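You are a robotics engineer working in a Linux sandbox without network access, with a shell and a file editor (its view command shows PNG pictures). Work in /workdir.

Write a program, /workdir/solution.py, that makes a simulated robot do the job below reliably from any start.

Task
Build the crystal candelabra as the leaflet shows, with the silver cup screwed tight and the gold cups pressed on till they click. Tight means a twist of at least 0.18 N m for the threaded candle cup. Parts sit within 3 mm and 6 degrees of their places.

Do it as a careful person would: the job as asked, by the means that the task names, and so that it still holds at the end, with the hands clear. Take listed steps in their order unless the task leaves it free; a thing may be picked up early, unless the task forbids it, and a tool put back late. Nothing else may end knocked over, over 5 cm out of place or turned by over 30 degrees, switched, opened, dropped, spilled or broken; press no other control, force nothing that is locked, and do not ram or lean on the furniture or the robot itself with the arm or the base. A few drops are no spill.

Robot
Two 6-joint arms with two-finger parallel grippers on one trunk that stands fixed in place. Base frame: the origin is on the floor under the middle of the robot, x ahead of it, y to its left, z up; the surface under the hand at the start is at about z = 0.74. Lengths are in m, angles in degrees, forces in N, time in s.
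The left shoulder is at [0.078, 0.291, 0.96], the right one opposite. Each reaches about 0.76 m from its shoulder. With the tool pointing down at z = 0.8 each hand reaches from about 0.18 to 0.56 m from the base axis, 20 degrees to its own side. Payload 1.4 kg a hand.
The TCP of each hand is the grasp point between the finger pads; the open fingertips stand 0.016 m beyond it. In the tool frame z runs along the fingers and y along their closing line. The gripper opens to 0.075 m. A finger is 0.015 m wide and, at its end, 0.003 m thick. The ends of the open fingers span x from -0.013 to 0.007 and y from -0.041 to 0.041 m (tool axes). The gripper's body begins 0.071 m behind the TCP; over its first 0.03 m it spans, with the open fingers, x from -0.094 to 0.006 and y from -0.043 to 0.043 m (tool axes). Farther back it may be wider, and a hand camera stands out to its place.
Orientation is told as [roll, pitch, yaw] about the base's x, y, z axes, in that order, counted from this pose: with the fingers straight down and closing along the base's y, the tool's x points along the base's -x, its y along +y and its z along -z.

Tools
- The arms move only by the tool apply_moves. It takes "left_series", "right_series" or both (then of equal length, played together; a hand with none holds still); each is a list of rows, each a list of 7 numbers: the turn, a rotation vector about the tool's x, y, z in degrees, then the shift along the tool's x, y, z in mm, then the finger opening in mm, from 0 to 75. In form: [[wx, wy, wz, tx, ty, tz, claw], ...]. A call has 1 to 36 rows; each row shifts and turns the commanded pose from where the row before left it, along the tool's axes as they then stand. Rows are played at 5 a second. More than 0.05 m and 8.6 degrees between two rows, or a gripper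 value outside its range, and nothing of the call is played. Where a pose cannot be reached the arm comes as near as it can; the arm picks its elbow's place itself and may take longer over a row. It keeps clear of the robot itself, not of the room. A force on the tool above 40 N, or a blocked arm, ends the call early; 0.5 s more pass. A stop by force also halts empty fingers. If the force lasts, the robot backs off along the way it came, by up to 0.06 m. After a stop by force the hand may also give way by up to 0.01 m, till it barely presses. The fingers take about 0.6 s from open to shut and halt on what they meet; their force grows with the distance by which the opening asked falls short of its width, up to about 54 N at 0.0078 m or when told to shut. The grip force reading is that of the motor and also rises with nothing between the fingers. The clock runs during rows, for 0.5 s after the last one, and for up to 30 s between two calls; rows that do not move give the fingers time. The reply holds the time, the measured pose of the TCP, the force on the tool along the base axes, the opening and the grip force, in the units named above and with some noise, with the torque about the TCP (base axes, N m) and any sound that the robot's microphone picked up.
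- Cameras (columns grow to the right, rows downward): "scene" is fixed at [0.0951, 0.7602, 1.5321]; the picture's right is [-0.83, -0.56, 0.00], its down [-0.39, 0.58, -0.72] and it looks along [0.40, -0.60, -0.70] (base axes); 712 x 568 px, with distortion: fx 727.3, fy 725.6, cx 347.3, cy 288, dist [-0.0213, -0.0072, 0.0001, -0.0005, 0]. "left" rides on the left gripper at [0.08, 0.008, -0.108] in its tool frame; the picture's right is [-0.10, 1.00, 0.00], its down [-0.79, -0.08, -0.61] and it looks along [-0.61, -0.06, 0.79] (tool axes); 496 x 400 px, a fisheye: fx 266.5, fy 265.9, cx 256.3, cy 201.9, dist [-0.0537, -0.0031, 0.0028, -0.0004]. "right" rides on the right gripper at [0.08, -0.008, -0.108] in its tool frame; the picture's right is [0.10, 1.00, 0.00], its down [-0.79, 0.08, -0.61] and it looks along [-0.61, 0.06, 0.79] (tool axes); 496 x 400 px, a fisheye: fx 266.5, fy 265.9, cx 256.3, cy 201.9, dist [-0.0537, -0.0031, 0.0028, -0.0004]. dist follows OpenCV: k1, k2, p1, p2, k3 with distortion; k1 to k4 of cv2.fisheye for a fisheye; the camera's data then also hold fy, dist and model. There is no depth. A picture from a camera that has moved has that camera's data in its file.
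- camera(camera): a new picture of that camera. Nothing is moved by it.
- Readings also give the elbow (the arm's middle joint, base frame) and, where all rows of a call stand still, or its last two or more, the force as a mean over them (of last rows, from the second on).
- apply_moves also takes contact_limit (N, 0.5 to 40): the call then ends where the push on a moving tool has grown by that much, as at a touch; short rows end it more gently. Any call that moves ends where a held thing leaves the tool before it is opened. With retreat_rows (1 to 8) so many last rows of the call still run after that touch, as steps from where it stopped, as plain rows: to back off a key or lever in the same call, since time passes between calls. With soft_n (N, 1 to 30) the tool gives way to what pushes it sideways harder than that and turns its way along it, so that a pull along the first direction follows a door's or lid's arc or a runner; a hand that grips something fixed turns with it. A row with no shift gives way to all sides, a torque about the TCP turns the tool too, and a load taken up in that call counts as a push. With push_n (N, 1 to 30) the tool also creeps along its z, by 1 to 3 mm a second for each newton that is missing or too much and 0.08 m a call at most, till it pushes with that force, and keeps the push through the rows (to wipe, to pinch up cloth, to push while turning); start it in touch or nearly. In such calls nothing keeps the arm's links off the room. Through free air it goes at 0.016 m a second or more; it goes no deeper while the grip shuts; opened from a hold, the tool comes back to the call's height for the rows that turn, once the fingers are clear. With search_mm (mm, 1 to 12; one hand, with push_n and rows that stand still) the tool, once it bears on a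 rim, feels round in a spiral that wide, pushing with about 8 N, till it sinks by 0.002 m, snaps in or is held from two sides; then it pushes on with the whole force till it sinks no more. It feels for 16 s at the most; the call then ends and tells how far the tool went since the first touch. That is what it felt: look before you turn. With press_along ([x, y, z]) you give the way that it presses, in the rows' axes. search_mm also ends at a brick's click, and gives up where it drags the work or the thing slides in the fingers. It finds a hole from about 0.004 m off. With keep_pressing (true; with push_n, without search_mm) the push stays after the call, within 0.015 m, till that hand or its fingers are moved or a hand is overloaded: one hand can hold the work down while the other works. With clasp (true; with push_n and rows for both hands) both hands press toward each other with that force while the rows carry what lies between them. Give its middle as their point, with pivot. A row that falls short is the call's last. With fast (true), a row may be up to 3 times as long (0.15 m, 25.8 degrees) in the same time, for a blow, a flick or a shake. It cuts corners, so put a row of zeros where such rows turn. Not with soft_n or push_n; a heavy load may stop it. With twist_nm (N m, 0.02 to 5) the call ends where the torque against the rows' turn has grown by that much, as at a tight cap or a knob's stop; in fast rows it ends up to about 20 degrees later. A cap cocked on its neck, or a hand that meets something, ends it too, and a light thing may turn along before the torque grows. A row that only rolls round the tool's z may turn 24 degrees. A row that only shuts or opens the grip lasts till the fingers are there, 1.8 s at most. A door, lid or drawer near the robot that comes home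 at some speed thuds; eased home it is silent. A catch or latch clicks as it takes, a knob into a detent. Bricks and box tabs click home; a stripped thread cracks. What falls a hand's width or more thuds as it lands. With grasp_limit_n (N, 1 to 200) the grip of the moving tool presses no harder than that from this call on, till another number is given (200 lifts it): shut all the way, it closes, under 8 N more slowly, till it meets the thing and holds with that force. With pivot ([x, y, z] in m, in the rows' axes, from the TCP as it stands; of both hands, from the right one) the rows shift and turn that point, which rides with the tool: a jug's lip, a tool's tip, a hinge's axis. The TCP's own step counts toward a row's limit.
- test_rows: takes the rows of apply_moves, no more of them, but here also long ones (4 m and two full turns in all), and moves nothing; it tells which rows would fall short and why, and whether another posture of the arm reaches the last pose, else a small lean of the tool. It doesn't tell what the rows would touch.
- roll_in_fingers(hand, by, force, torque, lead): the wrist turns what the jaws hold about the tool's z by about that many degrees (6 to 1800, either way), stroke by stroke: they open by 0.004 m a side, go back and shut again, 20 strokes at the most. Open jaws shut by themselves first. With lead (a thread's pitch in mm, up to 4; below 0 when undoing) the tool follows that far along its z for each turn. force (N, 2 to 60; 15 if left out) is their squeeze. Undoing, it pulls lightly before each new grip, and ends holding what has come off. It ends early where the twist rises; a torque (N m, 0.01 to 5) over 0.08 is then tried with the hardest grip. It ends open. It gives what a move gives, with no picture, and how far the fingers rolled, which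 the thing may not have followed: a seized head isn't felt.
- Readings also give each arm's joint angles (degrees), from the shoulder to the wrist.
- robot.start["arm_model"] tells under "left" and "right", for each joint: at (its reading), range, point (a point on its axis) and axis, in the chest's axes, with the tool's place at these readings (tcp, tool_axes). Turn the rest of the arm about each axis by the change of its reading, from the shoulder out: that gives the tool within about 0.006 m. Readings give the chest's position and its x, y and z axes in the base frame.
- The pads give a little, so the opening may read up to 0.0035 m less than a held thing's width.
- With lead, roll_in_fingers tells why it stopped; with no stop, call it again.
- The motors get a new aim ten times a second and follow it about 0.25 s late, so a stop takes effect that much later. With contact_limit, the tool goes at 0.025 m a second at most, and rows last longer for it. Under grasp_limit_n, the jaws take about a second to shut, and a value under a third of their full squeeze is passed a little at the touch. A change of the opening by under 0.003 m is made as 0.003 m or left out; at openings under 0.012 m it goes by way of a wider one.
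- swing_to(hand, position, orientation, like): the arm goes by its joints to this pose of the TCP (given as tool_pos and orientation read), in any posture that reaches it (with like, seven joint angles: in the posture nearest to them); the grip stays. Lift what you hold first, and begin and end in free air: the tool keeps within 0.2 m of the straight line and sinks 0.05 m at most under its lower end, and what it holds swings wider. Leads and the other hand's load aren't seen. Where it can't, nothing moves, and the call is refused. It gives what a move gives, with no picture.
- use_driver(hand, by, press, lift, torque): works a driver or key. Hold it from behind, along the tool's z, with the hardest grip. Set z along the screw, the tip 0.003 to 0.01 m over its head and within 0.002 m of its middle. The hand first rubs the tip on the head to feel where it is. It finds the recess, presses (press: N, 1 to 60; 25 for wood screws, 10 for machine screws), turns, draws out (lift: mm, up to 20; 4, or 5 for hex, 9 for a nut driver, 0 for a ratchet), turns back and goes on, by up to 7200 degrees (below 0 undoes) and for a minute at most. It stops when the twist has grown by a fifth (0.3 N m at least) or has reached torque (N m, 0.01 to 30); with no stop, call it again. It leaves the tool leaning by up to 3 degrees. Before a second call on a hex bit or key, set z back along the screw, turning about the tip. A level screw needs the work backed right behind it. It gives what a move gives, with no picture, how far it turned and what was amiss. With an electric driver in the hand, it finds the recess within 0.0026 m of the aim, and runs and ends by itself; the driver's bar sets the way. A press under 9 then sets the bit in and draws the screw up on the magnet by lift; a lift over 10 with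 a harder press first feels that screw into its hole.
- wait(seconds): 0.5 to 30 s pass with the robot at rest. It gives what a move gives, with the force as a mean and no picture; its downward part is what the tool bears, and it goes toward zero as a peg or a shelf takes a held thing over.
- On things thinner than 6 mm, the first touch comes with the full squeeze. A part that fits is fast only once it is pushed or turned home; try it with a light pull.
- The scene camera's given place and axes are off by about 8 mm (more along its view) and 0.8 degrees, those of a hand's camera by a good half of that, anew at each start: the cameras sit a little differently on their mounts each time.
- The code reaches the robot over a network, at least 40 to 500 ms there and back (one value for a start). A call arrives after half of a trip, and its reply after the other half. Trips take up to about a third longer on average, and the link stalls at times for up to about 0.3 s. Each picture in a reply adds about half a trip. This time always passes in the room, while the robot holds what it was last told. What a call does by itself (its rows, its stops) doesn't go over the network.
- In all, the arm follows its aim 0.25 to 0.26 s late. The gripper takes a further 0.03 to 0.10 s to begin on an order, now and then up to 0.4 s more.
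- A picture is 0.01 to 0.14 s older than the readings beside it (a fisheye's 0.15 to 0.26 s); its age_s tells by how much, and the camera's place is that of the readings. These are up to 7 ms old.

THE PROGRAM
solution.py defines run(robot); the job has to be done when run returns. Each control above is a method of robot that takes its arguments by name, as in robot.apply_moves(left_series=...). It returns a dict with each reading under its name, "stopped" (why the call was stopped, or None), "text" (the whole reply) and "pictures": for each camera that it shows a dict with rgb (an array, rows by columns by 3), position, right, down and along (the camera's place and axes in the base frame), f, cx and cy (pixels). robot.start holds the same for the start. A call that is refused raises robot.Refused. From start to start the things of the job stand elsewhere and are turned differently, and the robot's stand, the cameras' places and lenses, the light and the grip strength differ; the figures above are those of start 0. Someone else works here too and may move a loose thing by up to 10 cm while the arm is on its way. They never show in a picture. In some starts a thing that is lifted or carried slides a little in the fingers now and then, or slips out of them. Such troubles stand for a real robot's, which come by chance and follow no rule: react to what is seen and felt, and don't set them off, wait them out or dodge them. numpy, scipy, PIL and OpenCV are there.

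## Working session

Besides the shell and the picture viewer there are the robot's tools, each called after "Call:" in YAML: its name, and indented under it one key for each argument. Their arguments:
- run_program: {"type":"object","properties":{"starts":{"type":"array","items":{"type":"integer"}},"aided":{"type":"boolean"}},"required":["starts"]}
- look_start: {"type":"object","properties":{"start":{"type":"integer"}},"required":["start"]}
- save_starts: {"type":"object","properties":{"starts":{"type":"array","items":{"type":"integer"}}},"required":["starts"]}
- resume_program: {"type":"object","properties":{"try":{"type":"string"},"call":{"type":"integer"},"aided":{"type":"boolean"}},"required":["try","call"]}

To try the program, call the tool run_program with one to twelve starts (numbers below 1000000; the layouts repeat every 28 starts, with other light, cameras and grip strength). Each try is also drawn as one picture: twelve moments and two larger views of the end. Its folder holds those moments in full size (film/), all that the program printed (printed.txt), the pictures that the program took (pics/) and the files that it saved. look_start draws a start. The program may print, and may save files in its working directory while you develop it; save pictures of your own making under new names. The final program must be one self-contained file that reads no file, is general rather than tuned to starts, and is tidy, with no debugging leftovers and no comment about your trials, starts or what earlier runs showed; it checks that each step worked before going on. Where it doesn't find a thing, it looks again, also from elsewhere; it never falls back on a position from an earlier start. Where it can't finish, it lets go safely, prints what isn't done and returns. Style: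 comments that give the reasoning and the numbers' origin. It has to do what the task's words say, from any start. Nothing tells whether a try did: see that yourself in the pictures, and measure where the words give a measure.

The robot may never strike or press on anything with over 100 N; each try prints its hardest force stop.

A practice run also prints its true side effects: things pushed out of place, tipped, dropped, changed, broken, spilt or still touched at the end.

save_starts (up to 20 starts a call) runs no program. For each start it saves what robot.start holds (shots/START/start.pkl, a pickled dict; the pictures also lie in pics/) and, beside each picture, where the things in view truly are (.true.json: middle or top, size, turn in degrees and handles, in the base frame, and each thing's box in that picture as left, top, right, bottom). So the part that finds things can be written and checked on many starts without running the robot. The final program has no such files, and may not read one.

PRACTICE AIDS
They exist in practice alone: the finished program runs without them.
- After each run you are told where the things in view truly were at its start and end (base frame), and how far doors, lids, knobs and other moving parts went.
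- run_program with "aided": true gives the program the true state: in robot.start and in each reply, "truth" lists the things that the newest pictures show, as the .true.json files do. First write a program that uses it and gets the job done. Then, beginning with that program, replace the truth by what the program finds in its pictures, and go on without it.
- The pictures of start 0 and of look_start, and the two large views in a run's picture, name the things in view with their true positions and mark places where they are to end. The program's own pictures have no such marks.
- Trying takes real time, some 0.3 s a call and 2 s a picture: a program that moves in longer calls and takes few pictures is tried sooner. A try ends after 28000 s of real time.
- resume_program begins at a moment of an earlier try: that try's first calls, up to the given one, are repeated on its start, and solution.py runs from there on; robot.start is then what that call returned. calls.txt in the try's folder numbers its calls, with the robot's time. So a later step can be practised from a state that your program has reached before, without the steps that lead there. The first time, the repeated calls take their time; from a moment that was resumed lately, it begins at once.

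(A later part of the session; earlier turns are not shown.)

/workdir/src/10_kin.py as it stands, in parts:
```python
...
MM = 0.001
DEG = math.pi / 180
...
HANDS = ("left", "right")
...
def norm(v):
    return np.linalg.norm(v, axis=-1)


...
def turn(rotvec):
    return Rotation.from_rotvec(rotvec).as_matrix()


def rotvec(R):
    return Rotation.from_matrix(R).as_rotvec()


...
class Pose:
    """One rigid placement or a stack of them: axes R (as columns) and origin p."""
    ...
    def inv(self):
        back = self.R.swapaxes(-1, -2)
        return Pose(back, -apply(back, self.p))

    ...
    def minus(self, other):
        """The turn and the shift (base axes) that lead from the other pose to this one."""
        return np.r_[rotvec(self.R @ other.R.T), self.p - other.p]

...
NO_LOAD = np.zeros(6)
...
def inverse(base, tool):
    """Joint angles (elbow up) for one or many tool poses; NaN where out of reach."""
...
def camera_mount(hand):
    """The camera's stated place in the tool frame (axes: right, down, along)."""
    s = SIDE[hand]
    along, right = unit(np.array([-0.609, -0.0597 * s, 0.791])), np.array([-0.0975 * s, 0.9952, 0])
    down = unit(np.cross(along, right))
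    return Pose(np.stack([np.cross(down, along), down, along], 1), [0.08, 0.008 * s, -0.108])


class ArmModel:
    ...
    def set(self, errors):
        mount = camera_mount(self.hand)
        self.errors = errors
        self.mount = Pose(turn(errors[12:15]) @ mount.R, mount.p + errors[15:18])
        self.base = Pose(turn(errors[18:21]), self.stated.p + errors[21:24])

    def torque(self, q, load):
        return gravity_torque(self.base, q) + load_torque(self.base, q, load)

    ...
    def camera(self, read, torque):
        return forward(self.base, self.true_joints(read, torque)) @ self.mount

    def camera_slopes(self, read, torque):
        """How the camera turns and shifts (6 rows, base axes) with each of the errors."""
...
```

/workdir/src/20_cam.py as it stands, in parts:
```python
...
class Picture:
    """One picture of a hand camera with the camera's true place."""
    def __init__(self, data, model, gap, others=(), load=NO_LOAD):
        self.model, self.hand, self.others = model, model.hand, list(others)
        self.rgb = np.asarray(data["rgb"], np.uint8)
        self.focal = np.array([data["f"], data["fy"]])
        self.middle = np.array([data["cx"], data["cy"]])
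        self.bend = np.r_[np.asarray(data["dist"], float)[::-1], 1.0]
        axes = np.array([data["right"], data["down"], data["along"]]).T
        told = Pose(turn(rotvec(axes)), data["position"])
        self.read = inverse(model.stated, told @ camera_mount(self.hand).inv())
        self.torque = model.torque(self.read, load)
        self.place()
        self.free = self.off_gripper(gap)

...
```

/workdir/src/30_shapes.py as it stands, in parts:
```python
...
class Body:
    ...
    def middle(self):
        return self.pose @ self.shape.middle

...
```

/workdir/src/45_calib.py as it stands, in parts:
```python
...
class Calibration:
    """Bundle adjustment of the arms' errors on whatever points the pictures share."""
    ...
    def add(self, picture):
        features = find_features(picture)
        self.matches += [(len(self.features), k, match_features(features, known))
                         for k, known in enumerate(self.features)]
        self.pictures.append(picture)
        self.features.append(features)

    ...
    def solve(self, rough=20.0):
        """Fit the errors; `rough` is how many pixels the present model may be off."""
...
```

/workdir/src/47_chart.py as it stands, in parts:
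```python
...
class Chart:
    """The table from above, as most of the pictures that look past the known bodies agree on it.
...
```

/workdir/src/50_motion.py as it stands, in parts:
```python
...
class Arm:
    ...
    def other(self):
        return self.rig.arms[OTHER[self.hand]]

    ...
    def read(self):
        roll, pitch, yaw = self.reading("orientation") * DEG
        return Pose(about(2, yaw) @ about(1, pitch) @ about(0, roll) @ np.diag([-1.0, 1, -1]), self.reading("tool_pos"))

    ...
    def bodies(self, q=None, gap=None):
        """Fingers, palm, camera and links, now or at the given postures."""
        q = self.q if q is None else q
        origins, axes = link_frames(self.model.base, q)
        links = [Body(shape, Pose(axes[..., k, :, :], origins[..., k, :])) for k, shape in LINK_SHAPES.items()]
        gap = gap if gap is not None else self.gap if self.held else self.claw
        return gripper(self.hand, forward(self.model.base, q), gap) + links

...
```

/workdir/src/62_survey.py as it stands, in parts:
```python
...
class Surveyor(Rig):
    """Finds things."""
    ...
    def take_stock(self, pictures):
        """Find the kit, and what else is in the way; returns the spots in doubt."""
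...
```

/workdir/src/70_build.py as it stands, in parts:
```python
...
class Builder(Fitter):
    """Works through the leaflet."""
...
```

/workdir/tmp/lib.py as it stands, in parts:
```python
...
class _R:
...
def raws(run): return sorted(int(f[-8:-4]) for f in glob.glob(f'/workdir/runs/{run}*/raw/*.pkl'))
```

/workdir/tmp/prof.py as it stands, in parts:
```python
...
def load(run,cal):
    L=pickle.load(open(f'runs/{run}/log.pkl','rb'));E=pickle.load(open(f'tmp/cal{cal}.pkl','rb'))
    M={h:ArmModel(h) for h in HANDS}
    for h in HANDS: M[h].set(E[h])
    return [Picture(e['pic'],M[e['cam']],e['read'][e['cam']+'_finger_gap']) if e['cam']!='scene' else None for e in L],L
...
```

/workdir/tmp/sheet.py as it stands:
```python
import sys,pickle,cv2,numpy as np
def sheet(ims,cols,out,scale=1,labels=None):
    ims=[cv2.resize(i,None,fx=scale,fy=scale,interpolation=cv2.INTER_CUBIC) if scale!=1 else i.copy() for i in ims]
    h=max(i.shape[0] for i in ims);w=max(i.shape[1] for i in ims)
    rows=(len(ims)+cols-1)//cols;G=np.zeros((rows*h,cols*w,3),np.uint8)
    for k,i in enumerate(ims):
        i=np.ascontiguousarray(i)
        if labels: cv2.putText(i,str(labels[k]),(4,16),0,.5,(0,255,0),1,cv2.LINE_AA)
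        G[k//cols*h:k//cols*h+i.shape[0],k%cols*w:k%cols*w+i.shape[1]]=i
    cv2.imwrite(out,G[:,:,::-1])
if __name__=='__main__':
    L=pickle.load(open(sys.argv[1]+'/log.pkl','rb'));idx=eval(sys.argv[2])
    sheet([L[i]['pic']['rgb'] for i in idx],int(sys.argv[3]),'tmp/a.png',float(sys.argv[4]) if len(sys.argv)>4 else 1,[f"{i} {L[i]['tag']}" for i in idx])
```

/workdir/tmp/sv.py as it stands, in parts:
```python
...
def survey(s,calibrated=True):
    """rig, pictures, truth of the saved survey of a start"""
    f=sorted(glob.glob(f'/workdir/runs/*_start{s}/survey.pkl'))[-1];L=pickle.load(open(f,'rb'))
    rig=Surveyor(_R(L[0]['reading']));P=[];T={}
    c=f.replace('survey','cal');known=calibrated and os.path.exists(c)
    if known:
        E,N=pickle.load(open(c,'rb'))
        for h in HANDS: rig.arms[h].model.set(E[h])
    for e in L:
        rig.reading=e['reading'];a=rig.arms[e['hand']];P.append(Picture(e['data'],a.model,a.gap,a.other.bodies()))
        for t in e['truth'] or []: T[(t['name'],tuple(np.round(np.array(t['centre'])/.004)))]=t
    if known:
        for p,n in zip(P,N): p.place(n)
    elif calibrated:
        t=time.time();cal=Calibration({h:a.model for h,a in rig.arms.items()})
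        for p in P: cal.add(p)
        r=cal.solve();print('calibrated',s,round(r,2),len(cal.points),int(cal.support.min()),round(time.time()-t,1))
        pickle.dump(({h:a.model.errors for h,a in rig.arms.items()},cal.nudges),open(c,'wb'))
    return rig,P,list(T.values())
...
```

View /workdir/tmp/a.png

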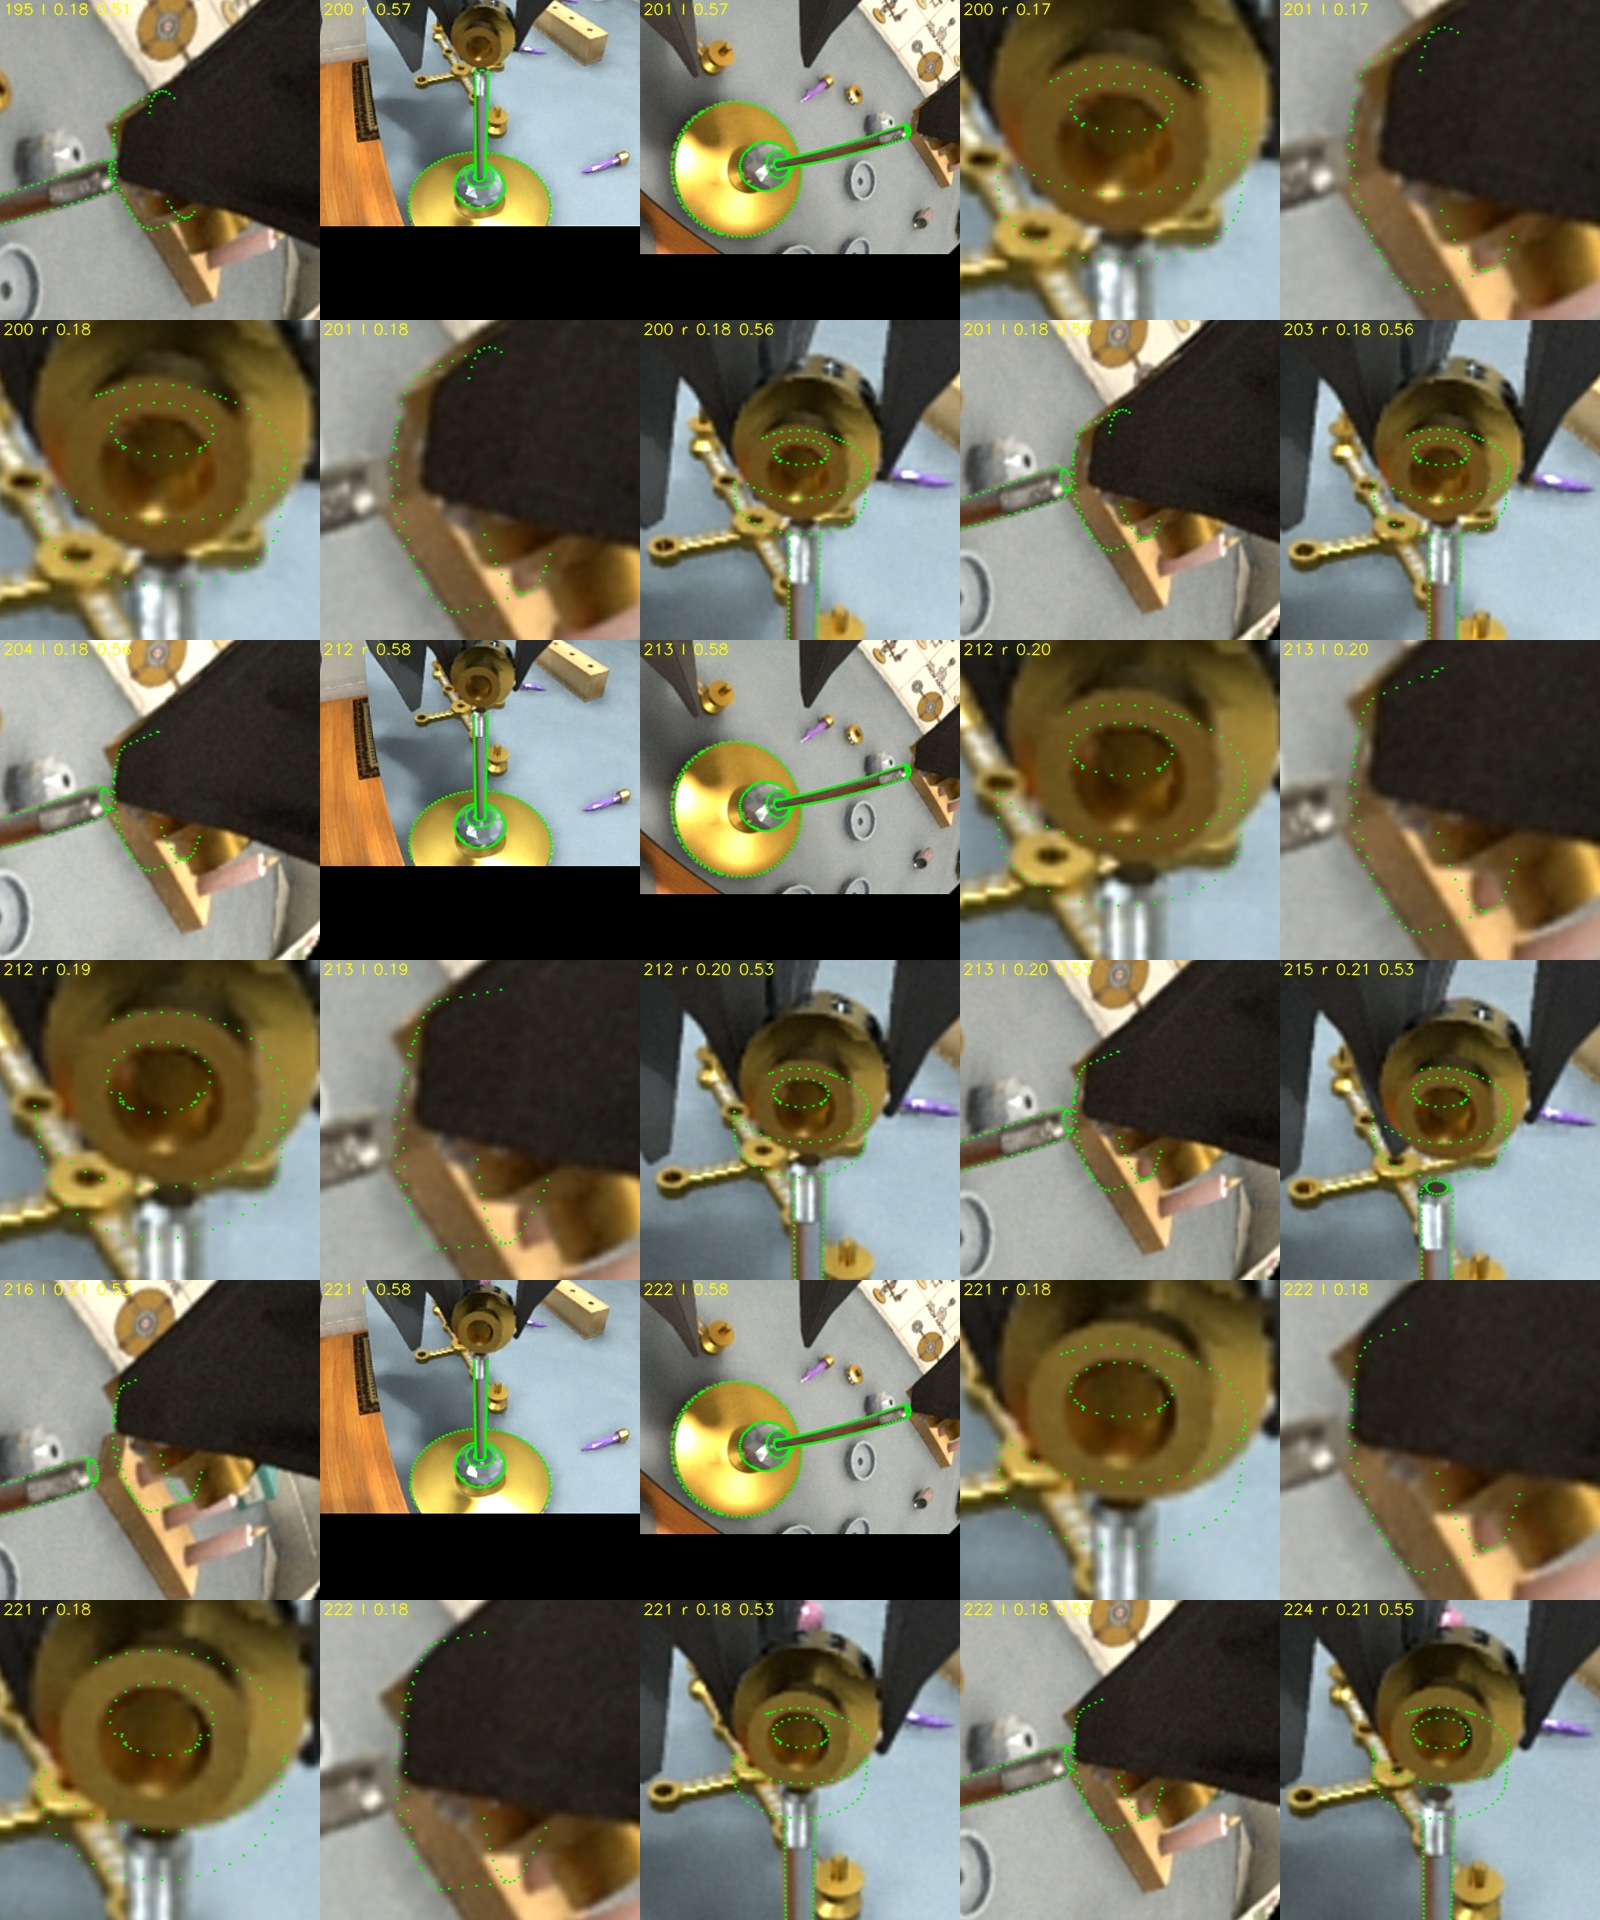

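```bash
cd /workdir/tmp; python3 - <<'E'
p='sv.py';s=open(p).read()
s=s.replace('''    f=sorted(glob.glob(f'/workdir/runs/*_start{s}/survey.pkl'))[-1];L=pickle.load(open(f,'rb'))
''','''    if isinstance(s,str):
        d=glob.glob(f'/workdir/runs/{s}')[0];f=d+'/survey.pkl'
        L=[dict(pickle.load(open(x,'rb')),truth=None) for x in sorted(glob.glob(d+'/raw/*.pkl'))[:38]]
    else: f=sorted(glob.glob(f'/workdir/runs/03[1-3]_start{s}/survey.pkl'))[-1];L=pickle.load(open(f,'rb'))
''').replace("rig=Surveyor(_R","rig=Builder(_R")
open(p,'w').write(s)
E
cat > st1.py <<'E'
from sv import *
_t=try_poses
def try_poses2(shape,poses,pictures,others,rise=0.0):
    g=_t(shape,poses,pictures,others,rise);print('   ',shape.name,g.bodies[0].middle.round(3),f'{g.score:.2f}');return g
import lib;lib.try_poses=try_poses2
_s=Chart.seeds
def seeds(self,shape,tilt,count):
    r=_s(self,shape,tilt,count);print(shape.name,[(round(float(a),2),(b[0]@shape.middle)[:2].round(3).tolist()) for a,b in r]);return r
Chart.seeds=seeds
rig,P,T=survey(sys.argv[1]);print({h:(a.model.errors[:6]/DEG,a.model.errors[15:18]/MM) for h,a in rig.arms.items()})
rig.take_stock(P);print([str(p) for p in rig.lost])
E
export OMP_NUM_THREADS=1 OPENBLAS_NUM_THREADS=1; python3 st1.py 035_start0; cat worlds/0.txt; python3 -c "
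from sv import *
rig,P,T=survey(0);print({h:(a.model.errors[:6]/DEG,a.model.errors[15:18]/MM) for h,a in rig.arms.items()})"
```

```text
calibrated 035_start0 0.23 707 0 34.4
{'left': (array([-0.52,  0.3 , -0.23, -2.3 , -0.22,  0.8 ]), array([-3.19,  3.64,  0.74])), 'right': (array([-0.12,  0.26, -0.28,  2.51, -1.8 , -0.83]), array([-2.59, -1.86, -2.52]))}
foot [(0.76, [0.579, 0.086]), (0.26, [0.527, -0.557]), (0.15, [0.829, 0.473]), (0.14, [0.633, 0.109])]
    foot [0.6  0.09 0.82] 0.66
cross arm [(0.54, [0.377, 0.274]), (0.27, [0.379, 0.156]), (0.25, [0.379, 0.386]), (0.2, [0.525, -0.609])]
    cross arm [0.38 0.27 0.76] 0.54
empty block [(0.64, [0.585, 0.308]), (0.64, [0.564, -0.267]), (0.51, [0.484, 0.67]), (0.45, [0.456, 0.735])]
    empty block [0.6  0.31 0.76] 0.77
    empty block [ 0.58 -0.27  0.76] 0.12
    empty block [0.49 0.69 0.77] 0.07
    empty block [0.47 0.76 0.77] 0.11
candle block [(0.73, [0.573, -0.272]), (0.5, [0.49, 0.685]), (0.49, [0.455, 0.75]), (0.45, [0.575, -0.22])]
    candle block [ 0.58 -0.27  0.75] 0.75
    candle block [0.49 0.69 0.75] 0.33
small ball [(0.84, [0.503, 0.467])]
    small ball [0.5  0.47 0.76] 0.47
large ball [(0.75, [0.563, 0.472]), (0.66, [0.487, -0.074]), (0.52, [0.334, -0.672]), (0.52, [0.416, -0.723]), (0.51, [0.407, -0.67])]
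    large ball [0.57 0.47 0.76] 0.37
    large ball [ 0.5  -0.08  0.76] 0.42
drip dish [(0.74, [0.439, -0.286]), (0.7, [0.316, -0.138]), (0.63, [0.409, -0.086]), (0.49, [0.682, -0.762]), (0.46, [0.346, -0.684]), (0.44, [0.373, -0.656])]
    drip dish [ 0.44 -0.29  0.74] 0.11
    drip dish [ 0.32 -0.14  0.74] 0.55
    drip dish [ 0.41 -0.09  0.75] 0.57
    drip dish [ 0.67 -0.78  0.75] 0.07
    drip dish [ 0.36 -0.69  0.75] 0.16
    drip dish [ 0.38 -0.68  0.75] 0.15
drop [(0.68, [0.625, 0.446]), (0.68, [0.74, 0.452]), (0.67, [0.451, 0.042]), (0.66, [0.515, 0.286]), (0.62, [0.645, 0.446]), (0.56, [0.748, 0.444]), (0.53, [0.523, 0.278])]
    drop [0.64 0.45 0.75] 0.31
    drop [0.74 0.45 0.75] 0.28
    drop [0.46 0.04 0.75] 0.37
    drop [0.51 0.29 0.75] 0.30
spacer ring [(0.77, [0.583, -0.042]), (0.67, [0.336, -0.284]), (0.64, [0.507, -0.016]), (0.28, [0.409, 0.681])]
    spacer ring [ 0.58 -0.04  0.75] 0.24
gold cup [(0.61, [0.334, -0.282]), (0.45, [0.502, -0.016]), (0.23, [0.401, 0.673]), (0.15, [0.37, -0.69])]
    gold cup [ 0.34 -0.28  0.75] 0.41
    gold cup [ 0.5  -0.01  0.75] 0.12
silver cup [(0.64, [0.438, -0.289]), (0.58, [0.334, -0.699]), (0.57, [0.415, -0.727]), (0.46, [0.406, -0.676])]
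    silver cup [ 0.44 -0.29  0.75] 0.30
['drip dish', 'gold cup']
foot ['0.59/0.74']
cross arm ['0.52/0.56']
empty block ['0.82/0.64', '0.24/0.60', '0.31/0.52']
candle block ['0.72/0.73', '0.31/0.52']
small ball ['0.47/0.84']
large ball ['0.38/0.75', '0.42/0.64']
drip dish ['0.10/0.74', '0.55/0.68', '0.54/0.63', '0.58/0.61']
drop ['0.31/0.69', '0.37/0.68', '0.27/0.67', '0.29/0.67']
spacer ring ['0.25/0.76', '0.16/0.68', '0.49/0.61']
gold cup ['0.38/0.62', '0.38/0.60']
silver cup ['0.16/0.67', '0.30/0.64']
{'left': (array([-0.5 ,  0.17, -0.29, -2.11, -0.2 ,  0.81]), array([-3.72,  3.71, -0.02])), 'right': (array([-0.12,  0.14, -0.19,  2.51, -1.81, -0.85]), array([-2.99, -1.71, -2.23]))}
```

```bash
cd /workdir/tmp; cat ch.py; cat > c1.py <<'E'
from sv import *
run=sys.argv[1];N=raws(run);N=[n for n in N if n<=int(sys.argv[2])]
rig=Builder(_R(None) if 0 else __import__('lib')._R(pickle.load(open(glob.glob(f'/workdir/runs/{run}*/raw/{N[0]:04d}.pkl')[0],'rb'))['reading']))
last=pickle.load(open(glob.glob(f'/workdir/runs/{run}*/raw/{N[-1]:04d}.pkl')[0],'rb'))
for h in HANDS: rig.arms[h].model.set(last['arms'][h]['err'])
cal=Calibration({h:a.model for h,a in rig.arms.items()});P=[]
for n in N:
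    d=pickle.load(open(glob.glob(f'/workdir/runs/{run}*/raw/{n:04d}.pkl')[0],'rb'));rig.reading=d['reading'];a=rig.arms[d['hand']]
    p=Picture(d['data'],a.model,a.gap,a.other.bodies(),d['arms'][d['hand']]['load']);p.n=n;p.was=p.camera;P.append(p);cal.add(p)
print(cal.solve(6))
X=P[5].camera@P[5].was.inv()
for p,nu,s in zip(P,cal.nudges,cal.support):
    d=(X.inv()@p.camera).minus(p.was);print(p.n,p.hand[0],int(s),'nudge',nu[:3]/DEG,nu[3:]/MM,'change',d[:3]/DEG,d[3:]/MM,(p.read/DEG).round())
E
export OMP_NUM_THREADS=1 OPENBLAS_NUM_THREADS=1; python3 c1.py 035 134
```

```text
from sv import *
ims=[]
for s in map(int,sys.argv[1:]):
    rig,P,T=world(s)
    c=Chart(P,[p for p in rig.parts if p.shape in LARGE or p.shape is CANDLE])
    v=c.values;rgb=np.stack([v[...,0]+2/3*v[...,1]+v[...,2]/3,v[...,0]-v[...,1]/3+v[...,2]/3,v[...,0]-v[...,1]/3-2/3*v[...,2]],-1)
    im=np.clip(np.exp(rgb)*140,0,255).astype('u1')[::-1,::-1][:,90:-140];im=cv2.resize(im,None,fx=1.8,fy=1.8,interpolation=cv2.INTER_CUBIC)
    for p in rig.parts:
        for x in p.dots()[::5] if p.shape in SMALL else []: cv2.circle(im,(int(((.76-x[1])/.002-90.5)*1.8),int(((.86-x[0])/.002-.5)*1.8)),0,(0,255,0))
    cv2.putText(im,str(s),(5,20),0,.7,(255,0,0),2);ims.append(im)
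sheet(ims,2,'a.png')
0.2653726096040524
3 l 124 nudge [-0.06  0.05 -0.  ] [-0.01 -0.01 -0.02] change [-0.06  0.1  -0.07] [ 0.22 -0.37 -0.36] [ -9. -10.  25.  68.   3. -22.]
5 l 274 nudge [ 0.05 -0.04  0.17] [-0.02  0.05  0.04] change [0.07 0.01 0.09] [ 0.42 -0.06 -0.44] [-34.  19.  -6.  78.  33. -92.]
7 l 485 nudge [-0.02 -0.   -0.2 ] [-0.47 -0.22  0.29] change [-0.    0.01 -0.26] [ 0.14 -0.37  0.09] [ -30.   32.  -30.   72.   15. -106.]
9 l 0 nudge [0. 0. 0.] [0. 0. 0.] change [ 0.05 -0.02 -0.06] [1.01 0.17 0.19] [   8.   48.  -47.   66.   -0. -110.]
11 l 17 nudge [-0.08 -0.07 -0.07] [ 0.02 -0.06  0.03] change [ 0.01 -0.01 -0.12] [ 0.61  0.02 -0.67] [ -25.    5.   16.   79.  -25. -101.]
13 l 482 nudge [0.02 0.01 0.1 ] [ 0.09  0.25 -0.03] change [ 0.  0. -0.] [ 0. -0.  0.] [-40.   4.  25.  10.  15. -60.]
15 l 10 nudge [0.01 0.08 0.01] [-0.05  0.01 -0.03] change [ 0.03  0.07 -0.05] [ 1.05 -0.22 -0.11] [ 29.  28. -20.  77.   3. -39.]
17 l 262 nudge [0.07 0.06 0.09] [ 0.05  0.12 -0.06] change [0.08 0.09 0.04] [ 0.37 -0.4  -0.34] [ -4.  22. -11.  78.   0. -26.]
19 l 229 nudge [-0.03  0.03  0.19] [ 0.04  0.07 -0.02] change [-0.04  0.07  0.12] [-0.29 -0.26 -0.55] [-19.  18.  -7.  62.   3.  20.]
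21 l 238 nudge [-0.04 -0.04  0.03] [ 0.11 -0.07 -0.03] change [-0.04  0.03 -0.04] [-0.48 -0.15 -0.53] [-27.  29. -25.  77.  -1.  37.]
23 l 448 nudge [ 0.05 -0.08  0.13] [ 0.15 -0.06 -0.05] change [ 0.03 -0.04  0.03] [-0.52 -0.18 -0.64] [-45.  12.   5.  30.  -5.  10.]
25 l 100 nudge [-0.   -0.17  0.12] [0.09 0.04 0.06] change [-0.01 -0.08  0.08] [-0.51  0.19 -0.31] [-7. 17.  4. 78. 24. 65.]
27 l 38 nudge [-0.09 -0.01 -0.11] [-0.02 -0.06  0.03] change [-0.1   0.04 -0.17] [-0.35 -0.26 -0.32] [  2.  26. -19.  77.   0.  60.]
29 l 377 nudge [-0.12  0.03 -0.07] [-0.01 -0.14  0.01] change [-0.11  0.05 -0.15] [-0.06  0.18 -0.78] [-29.  50. -52.  48.  -2. 110.]
31 l 54 nudge [-0.04  0.01 -0.01] [-0.   -0.04 -0.02] change [-0.03  0.03 -0.08] [-0.05  0.18 -0.52] [  1.  42. -38.  56.  -1. 110.]
33 l 97 nudge [ 0.03 -0.    0.03] [ 0.01  0.   -0.01] change [ 0.05  0.03 -0.04] [ 0.06 -0.19 -0.23] [ 33.  28. -22.  69. -23.  89.]
35 l 175 nudge [-0.04 -0.05 -0.14] [-0.02 -0.1   0.03] change [-0.03  0.   -0.22] [-0.12 -0.38 -0.16] [ 37.   7.  10.  65. -36.  77.]
37 l 122 nudge [0.05 0.   0.11] [-0.02  0.07 -0.  ] change [0.05 0.03 0.03] [ 0.34 -0.11 -0.29] [ 40. -33.  41.  59. -23.  45.]
39 l 224 nudge [-0.03 -0.01  0.15] [0.01 0.08 0.01] change [0.01 0.   0.05] [ 0.08 -0.22 -0.44] [ 30. -15.  45.   9. -45.  50.]
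42 r 75 nudge [ 0.07  0.04 -0.01] [ 0.05 -0.   -0.02] change [ 0.05  0.1  -0.06] [-0.32  0.26  0.17] [  9. -10.  25.  68.  -3.  22.]
44 r 258 nudge [-0.04 -0.01 -0.08] [ 0.04 -0.09 -0.02] change [-0.06  0.05 -0.14] [-0.13 -0.11  0.02] [ 34.  19.  -6.  78. -33.  92.]
46 r 418 nudge [-0.01  0.15  0.2 ] [-0.22  0.2   0.01] change [-0.03  0.2   0.15] [-0.19  0.05 -0.12] [ 30.  32. -29.  71. -14. 106.]
48 r 0 nudge [0. 0. 0.] [0. 0. 0.] change [-0.02  0.04 -0.05] [-0.4  -0.58 -0.25] [ -8.  48. -48.  67.   1. 110.]
50 r 16 nudge [-0.04 -0.09 -0.08] [ 0.04 -0.04  0.03] change [-0.03 -0.04 -0.14] [-0.23 -0.11 -0.03] [ 25.   5.  16.  79.  25. 101.]
52 r 450 nudge [-0.02 -0.1  -0.08] [ 0.12 -0.01  0.02] change [-0.05 -0.05 -0.13] [-0.26 -0.12  0.17] [ 40.   5.  25.  10. -15.  61.]
54 r 11 nudge [-0.04  0.   -0.04] [-0.02 -0.03  0.02] change [-0.06  0.05 -0.1 ] [-0.52 -0.26  0.07] [-29.  28. -20.  77.  -3.  39.]
56 r 196 nudge [-0.01  0.02 -0.  ] [ 0.13  0.   -0.07] change [-0.03  0.07 -0.06] [-0.17  0.06 -0.08] [  4.  22. -10.  77.  -0.  27.]
58 r 174 nudge [ 0.06  0.11 -0.04] [-0.03  0.03 -0.04] change [ 0.02  0.16 -0.1 ] [-0.46  0.26 -0.02] [ 19.  18.  -7.  62.  -3. -20.]
60 r 230 nudge [0.05 0.02 0.08] [-0.02  0.07  0.01] change [0.01 0.07 0.03] [-0.4   0.33 -0.06] [ 27.  29. -24.  76.   1. -37.]
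62 r 397 nudge [-0.08 -0.01  0.06] [-0.06 -0.15  0.01] change [-0.12  0.04  0.  ] [-0.5   0.06  0.09] [ 45.  12.   5.  30.   5. -10.]
64 r 112 nudge [ 0.01 -0.18 -0.16] [ 0.08 -0.06  0.06] change [-0.03 -0.13 -0.22] [-0.76  0.12  0.01] [  7.  17.   4.  78. -24. -65.]
66 r 17 nudge [ 0.08 -0.01  0.09] [0.01 0.06 0.01] change [0.04 0.04 0.03] [-0.61  0.21  0.02] [ -2.  27. -20.  78.   0. -60.]
68 r 239 nudge [0.07 0.01 0.09] [-0.02  0.09  0.05] change [0.03 0.04 0.02] [-0.35 -0.04 -0.41] [  29.   50.  -51.   47.    2. -109.]
70 r 45 nudge [-0.05  0.06  0.  ] [-0.03 -0.03 -0.04] change [-0.1   0.11 -0.06] [-0.75 -0.19 -0.3 ] [  -1.   42.  -39.   56.    1. -110.]
72 r 109 nudge [-0.05  0.04 -0.08] [ 0.   -0.02 -0.05] change [-0.1   0.09 -0.14] [-0.9   0.04  0.15] [-33.  28. -22.  69.  23. -89.]
74 r 166 nudge [0.04 0.02 0.1 ] [-0.02  0.06 -0.  ] change [-0.01  0.06  0.04] [-0.96  0.3   0.34] [-37.   7.  10.  65.  36. -77.]
76 r 132 nudge [-0.02 -0.01  0.1 ] [0.02 0.07 0.  ] change [-0.06  0.04  0.04] [-0.59  0.37  0.47] [-41. -33.  41.  59.  24. -46.]
78 r 234 nudge [-0.02 -0.05 -0.16] [ 0.04 -0.02 -0.  ] change [-0.07 -0.01 -0.22] [-1.09  0.25  0.39] [-30. -15.  44.  10.  45. -50.]
81 r 178 nudge [-0.02 -0.04 -0.07] [-0.01 -0.12  0.01] change [-0.06 -0.   -0.13] [-1.37 -0.22  0.03] [  6.  21.  21.  28.  16. -98.]
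83 r 29 nudge [0.01 0.02 0.12] [-0.06  0.02  0.01] change [-0.01  0.07  0.07] [-0.96  0.04  0.14] [ 2. 29.  9. 41. 25. -0.]
85 r 0 nudge [0. 0. 0.] [0. 0. 0.] change [-0.03  0.04 -0.05] [-1.32 -0.38 -0.02] [  29.   34.   16.   49.  -25. -104.]
88 r 0 nudge [0. 0. 0.] [0. 0. 0.] change [-0.04  0.04 -0.05] [-1.47 -0.36  0.16] [-67.  67. -60.  67.   9.  98.]
90 r 55 nudge [ 0.01 -0.02 -0.  ] [ 0.01 -0.01  0.01] change [-0.04  0.01 -0.05] [-1.4  -0.    0.22] [-79.  63. -41.  51.  57.  70.]
92 r 59 nudge [-0.03  0.01 -0.02] [-0.03  0.01  0.01] change [-0.06  0.06 -0.07] [-1.12 -0.38  0.14] [-54.  47. -36.  53.   7.  60.]
95 r 28 nudge [ 0.03  0.01 -0.02] [-0.01  0.02 -0.01] change [-0.02  0.08 -0.08] [-1.25  0.06  0.06] [-39.  63. -50.  54. -12. -93.]
97 r 20 nudge [-0.    0.06 -0.1 ] [-0.01 -0.04 -0.03] change [-0.03  0.13 -0.15] [-1.01 -0.14  0.33] [-69.  52. -47.  71.  -1. -10.]
99 r 6 nudge [-0.03 -0.01 -0.03] [-0.01 -0.03  0.01] change [-0.07  0.05 -0.08] [-1.19  0.05 -0.05] [-24.  59. -37.  71. -33. -69.]
102 l 232 nudge [ 0.02 -0.02  0.03] [-0.14  0.08  0.26] change [ 0.02  0.03 -0.04] [-0.47  0.86 -0.32] [-39.  66. -51.  50.  25. 114.]
104 l 249 nudge [ 0.25 -0.06  0.31] [ 0.32  0.42 -0.23] change [0.23 0.01 0.24] [-0.23  1.25 -0.89] [-40.  60. -35.  46.  38.  93.]
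106 l 358 nudge [0.14 0.11 0.13] [-0.02  0.26 -0.19] change [0.16 0.14 0.05] [-0.39  0.61 -0.96] [-16.  31.  -5.  29.  -8.  95.]
108 l 29 nudge [-0.06  0.1  -0.11] [-0.12 -0.08  0.01] change [-0.04  0.18 -0.17] [-0.64  0.96 -0.65] [-44.  44. -15.  51.  18. 103.]
110 l 261 nudge [ 0.03  0.02 -0.14] [-0.08 -0.13  0.02] change [ 0.01  0.11 -0.21] [-0.9   0.67 -0.81] [-43.  50.  -6.  33.  36.  56.]
112 l 200 nudge [ 0.05  0.12 -0.02] [-0.07  0.06 -0.13] change [ 0.09  0.15 -0.1 ] [-0.6   0.63 -0.98] [-22.  34.   7.  13. -25. 102.]
114 l 461 nudge [-0.06 -0.01 -0.21] [-0.08 -0.22  0.06] change [-0.09 -0.02 -0.3 ] [ 0.05 -0.96 -0.28] [-23.  52. -56.  63.  14. -21.]
116 l 336 nudge [-0.05  0.08 -0.23] [-0.04 -0.25 -0.05] change [-0.07  0.07 -0.33] [-0.06 -0.87 -0.41] [-23.  48. -34.  45.  14. -21.]
122 l 343 nudge [ 0.06 -0.05 -0.12] [ 0.23 -0.08 -0.01] change [-0.06 -0.21 -0.23] [ 0.6  -0.91  0.16] [-23.  52. -38.  44.  13. -20.]
130 l 295 nudge [ 0.01 -0.04  0.05] [ 0.07 -0.02  0.  ] change [ 0.01  0.01 -0.04] [-0.63  0.12 -0.43] [-41.  -5.  46.  14.  -1.  -1.]
132 l 51 nudge [ 0.04 -0.01  0.12] [-0.05  0.04  0.02] change [ 0.06 -0.05  0.04] [ 0.52 -0.51 -0.04] [ 20.  43. -14.  34.   1.  -2.]
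134 l 35 nudge [ 0.06 -0.04 -0.06] [ 0.02 -0.02  0.02] change [ 0.08 -0.08 -0.14] [ 0.49 -0.53 -0.01] [20. 47. -8. 23.  1. -2.]
```

```bash
cd /workdir/tmp; cat > bl.py <<'E'
from sv import *
for s in (0,1,2,5,9,14,20):
    f=sorted(glob.glob(f'/workdir/runs/03[1-3]_start{s}/survey.pkl'))[-1];L=pickle.load(open(f,'rb'));E,N=pickle.load(open(f.replace('survey','cal'),'rb'))
    rig=Builder(__import__('lib')._R(L[0]['reading']))
    for h in HANDS:
        m=rig.arms[h].model;m.set(E[h]);A=[];B=[];prev=None
        for e,n in zip(L,N):
            if e['hand']!=h: continue
            d=e['data'];told=Pose(turn(rotvec(np.array([d['right'],d['down'],d['along']]).T)),d['position']);q=inverse(m.stated,told@camera_mount(h).inv())
            if prev is not None and norm(n)>3e-4:
                J=m.camera_slopes(q,m.torque(q,NO_LOAD))[:,:6];w=1/Calibration.PLAY
                A.append(J*np.sign(q-prev)*w[:,None]);B.append(n*w)
            prev=q
        A=np.concatenate(A);B=np.concatenate(B);x=np.linalg.lstsq(A,B,rcond=None)[0]
        print(s,h,(x/DEG).round(3),'rms',B.std().round(2),(B-A@x).std().round(2))
E
python3 bl.py
```

```text
0 left [-0.01 -0.    0.   -0.    0.   -0.02] rms 0.74 0.69
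0 right [ 0.   -0.   -0.   -0.01 -0.   -0.02] rms 0.71 0.68
1 left [-0.01 -0.    0.   -0.01  0.   -0.02] rms 0.95 0.91
1 right [-0.01 -0.    0.   -0.01  0.   -0.02] rms 0.69 0.64
2 left [-0.01 -0.    0.   -0.    0.01 -0.02] rms 0.86 0.83
2 right [-0.01 -0.    0.   -0.01  0.   -0.03] rms 0.94 0.88
5 left [-0.01 -0.01  0.   -0.01  0.   -0.01] rms 0.91 0.85
5 right [-0.01 -0.01  0.   -0.01 -0.   -0.02] rms 0.83 0.78
9 left [-0.01 -0.    0.   -0.    0.01 -0.01] rms 0.7 0.66
9 right [-0.01 -0.    0.   -0.01  0.   -0.03] rms 1.08 0.99
14 left [-0.01 -0.    0.   -0.01  0.01 -0.02] rms 0.97 0.91
14 right [-0.01 -0.    0.   -0.01  0.01 -0.03] rms 0.91 0.85
20 left [-0.01 -0.01 -0.   -0.01  0.01 -0.03] rms 0.9 0.8
20 right [-0.01 -0.01  0.   -0.01  0.02 -0.03] rms 1.04 0.96
```

```bash
cd /workdir; ls; wc -l src/*
```

```text
old
pics
runs
shots
solution.py
src
start0
tmp
    12 src/00_head.py
   264 src/10_kin.py
    74 src/20_cam.py
   177 src/30_shapes.py
    71 src/32_parts.py
   172 src/40_fit.py
   115 src/45_calib.py
   153 src/47_chart.py
   267 src/50_motion.py
   166 src/55_grips.py
   123 src/60_rig.py
   178 src/62_survey.py
   235 src/64_handle.py
   236 src/66_seat.py
   183 src/70_build.py
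    78 src/x_base.py
   116 src/x_dev.py
  2620 total
```

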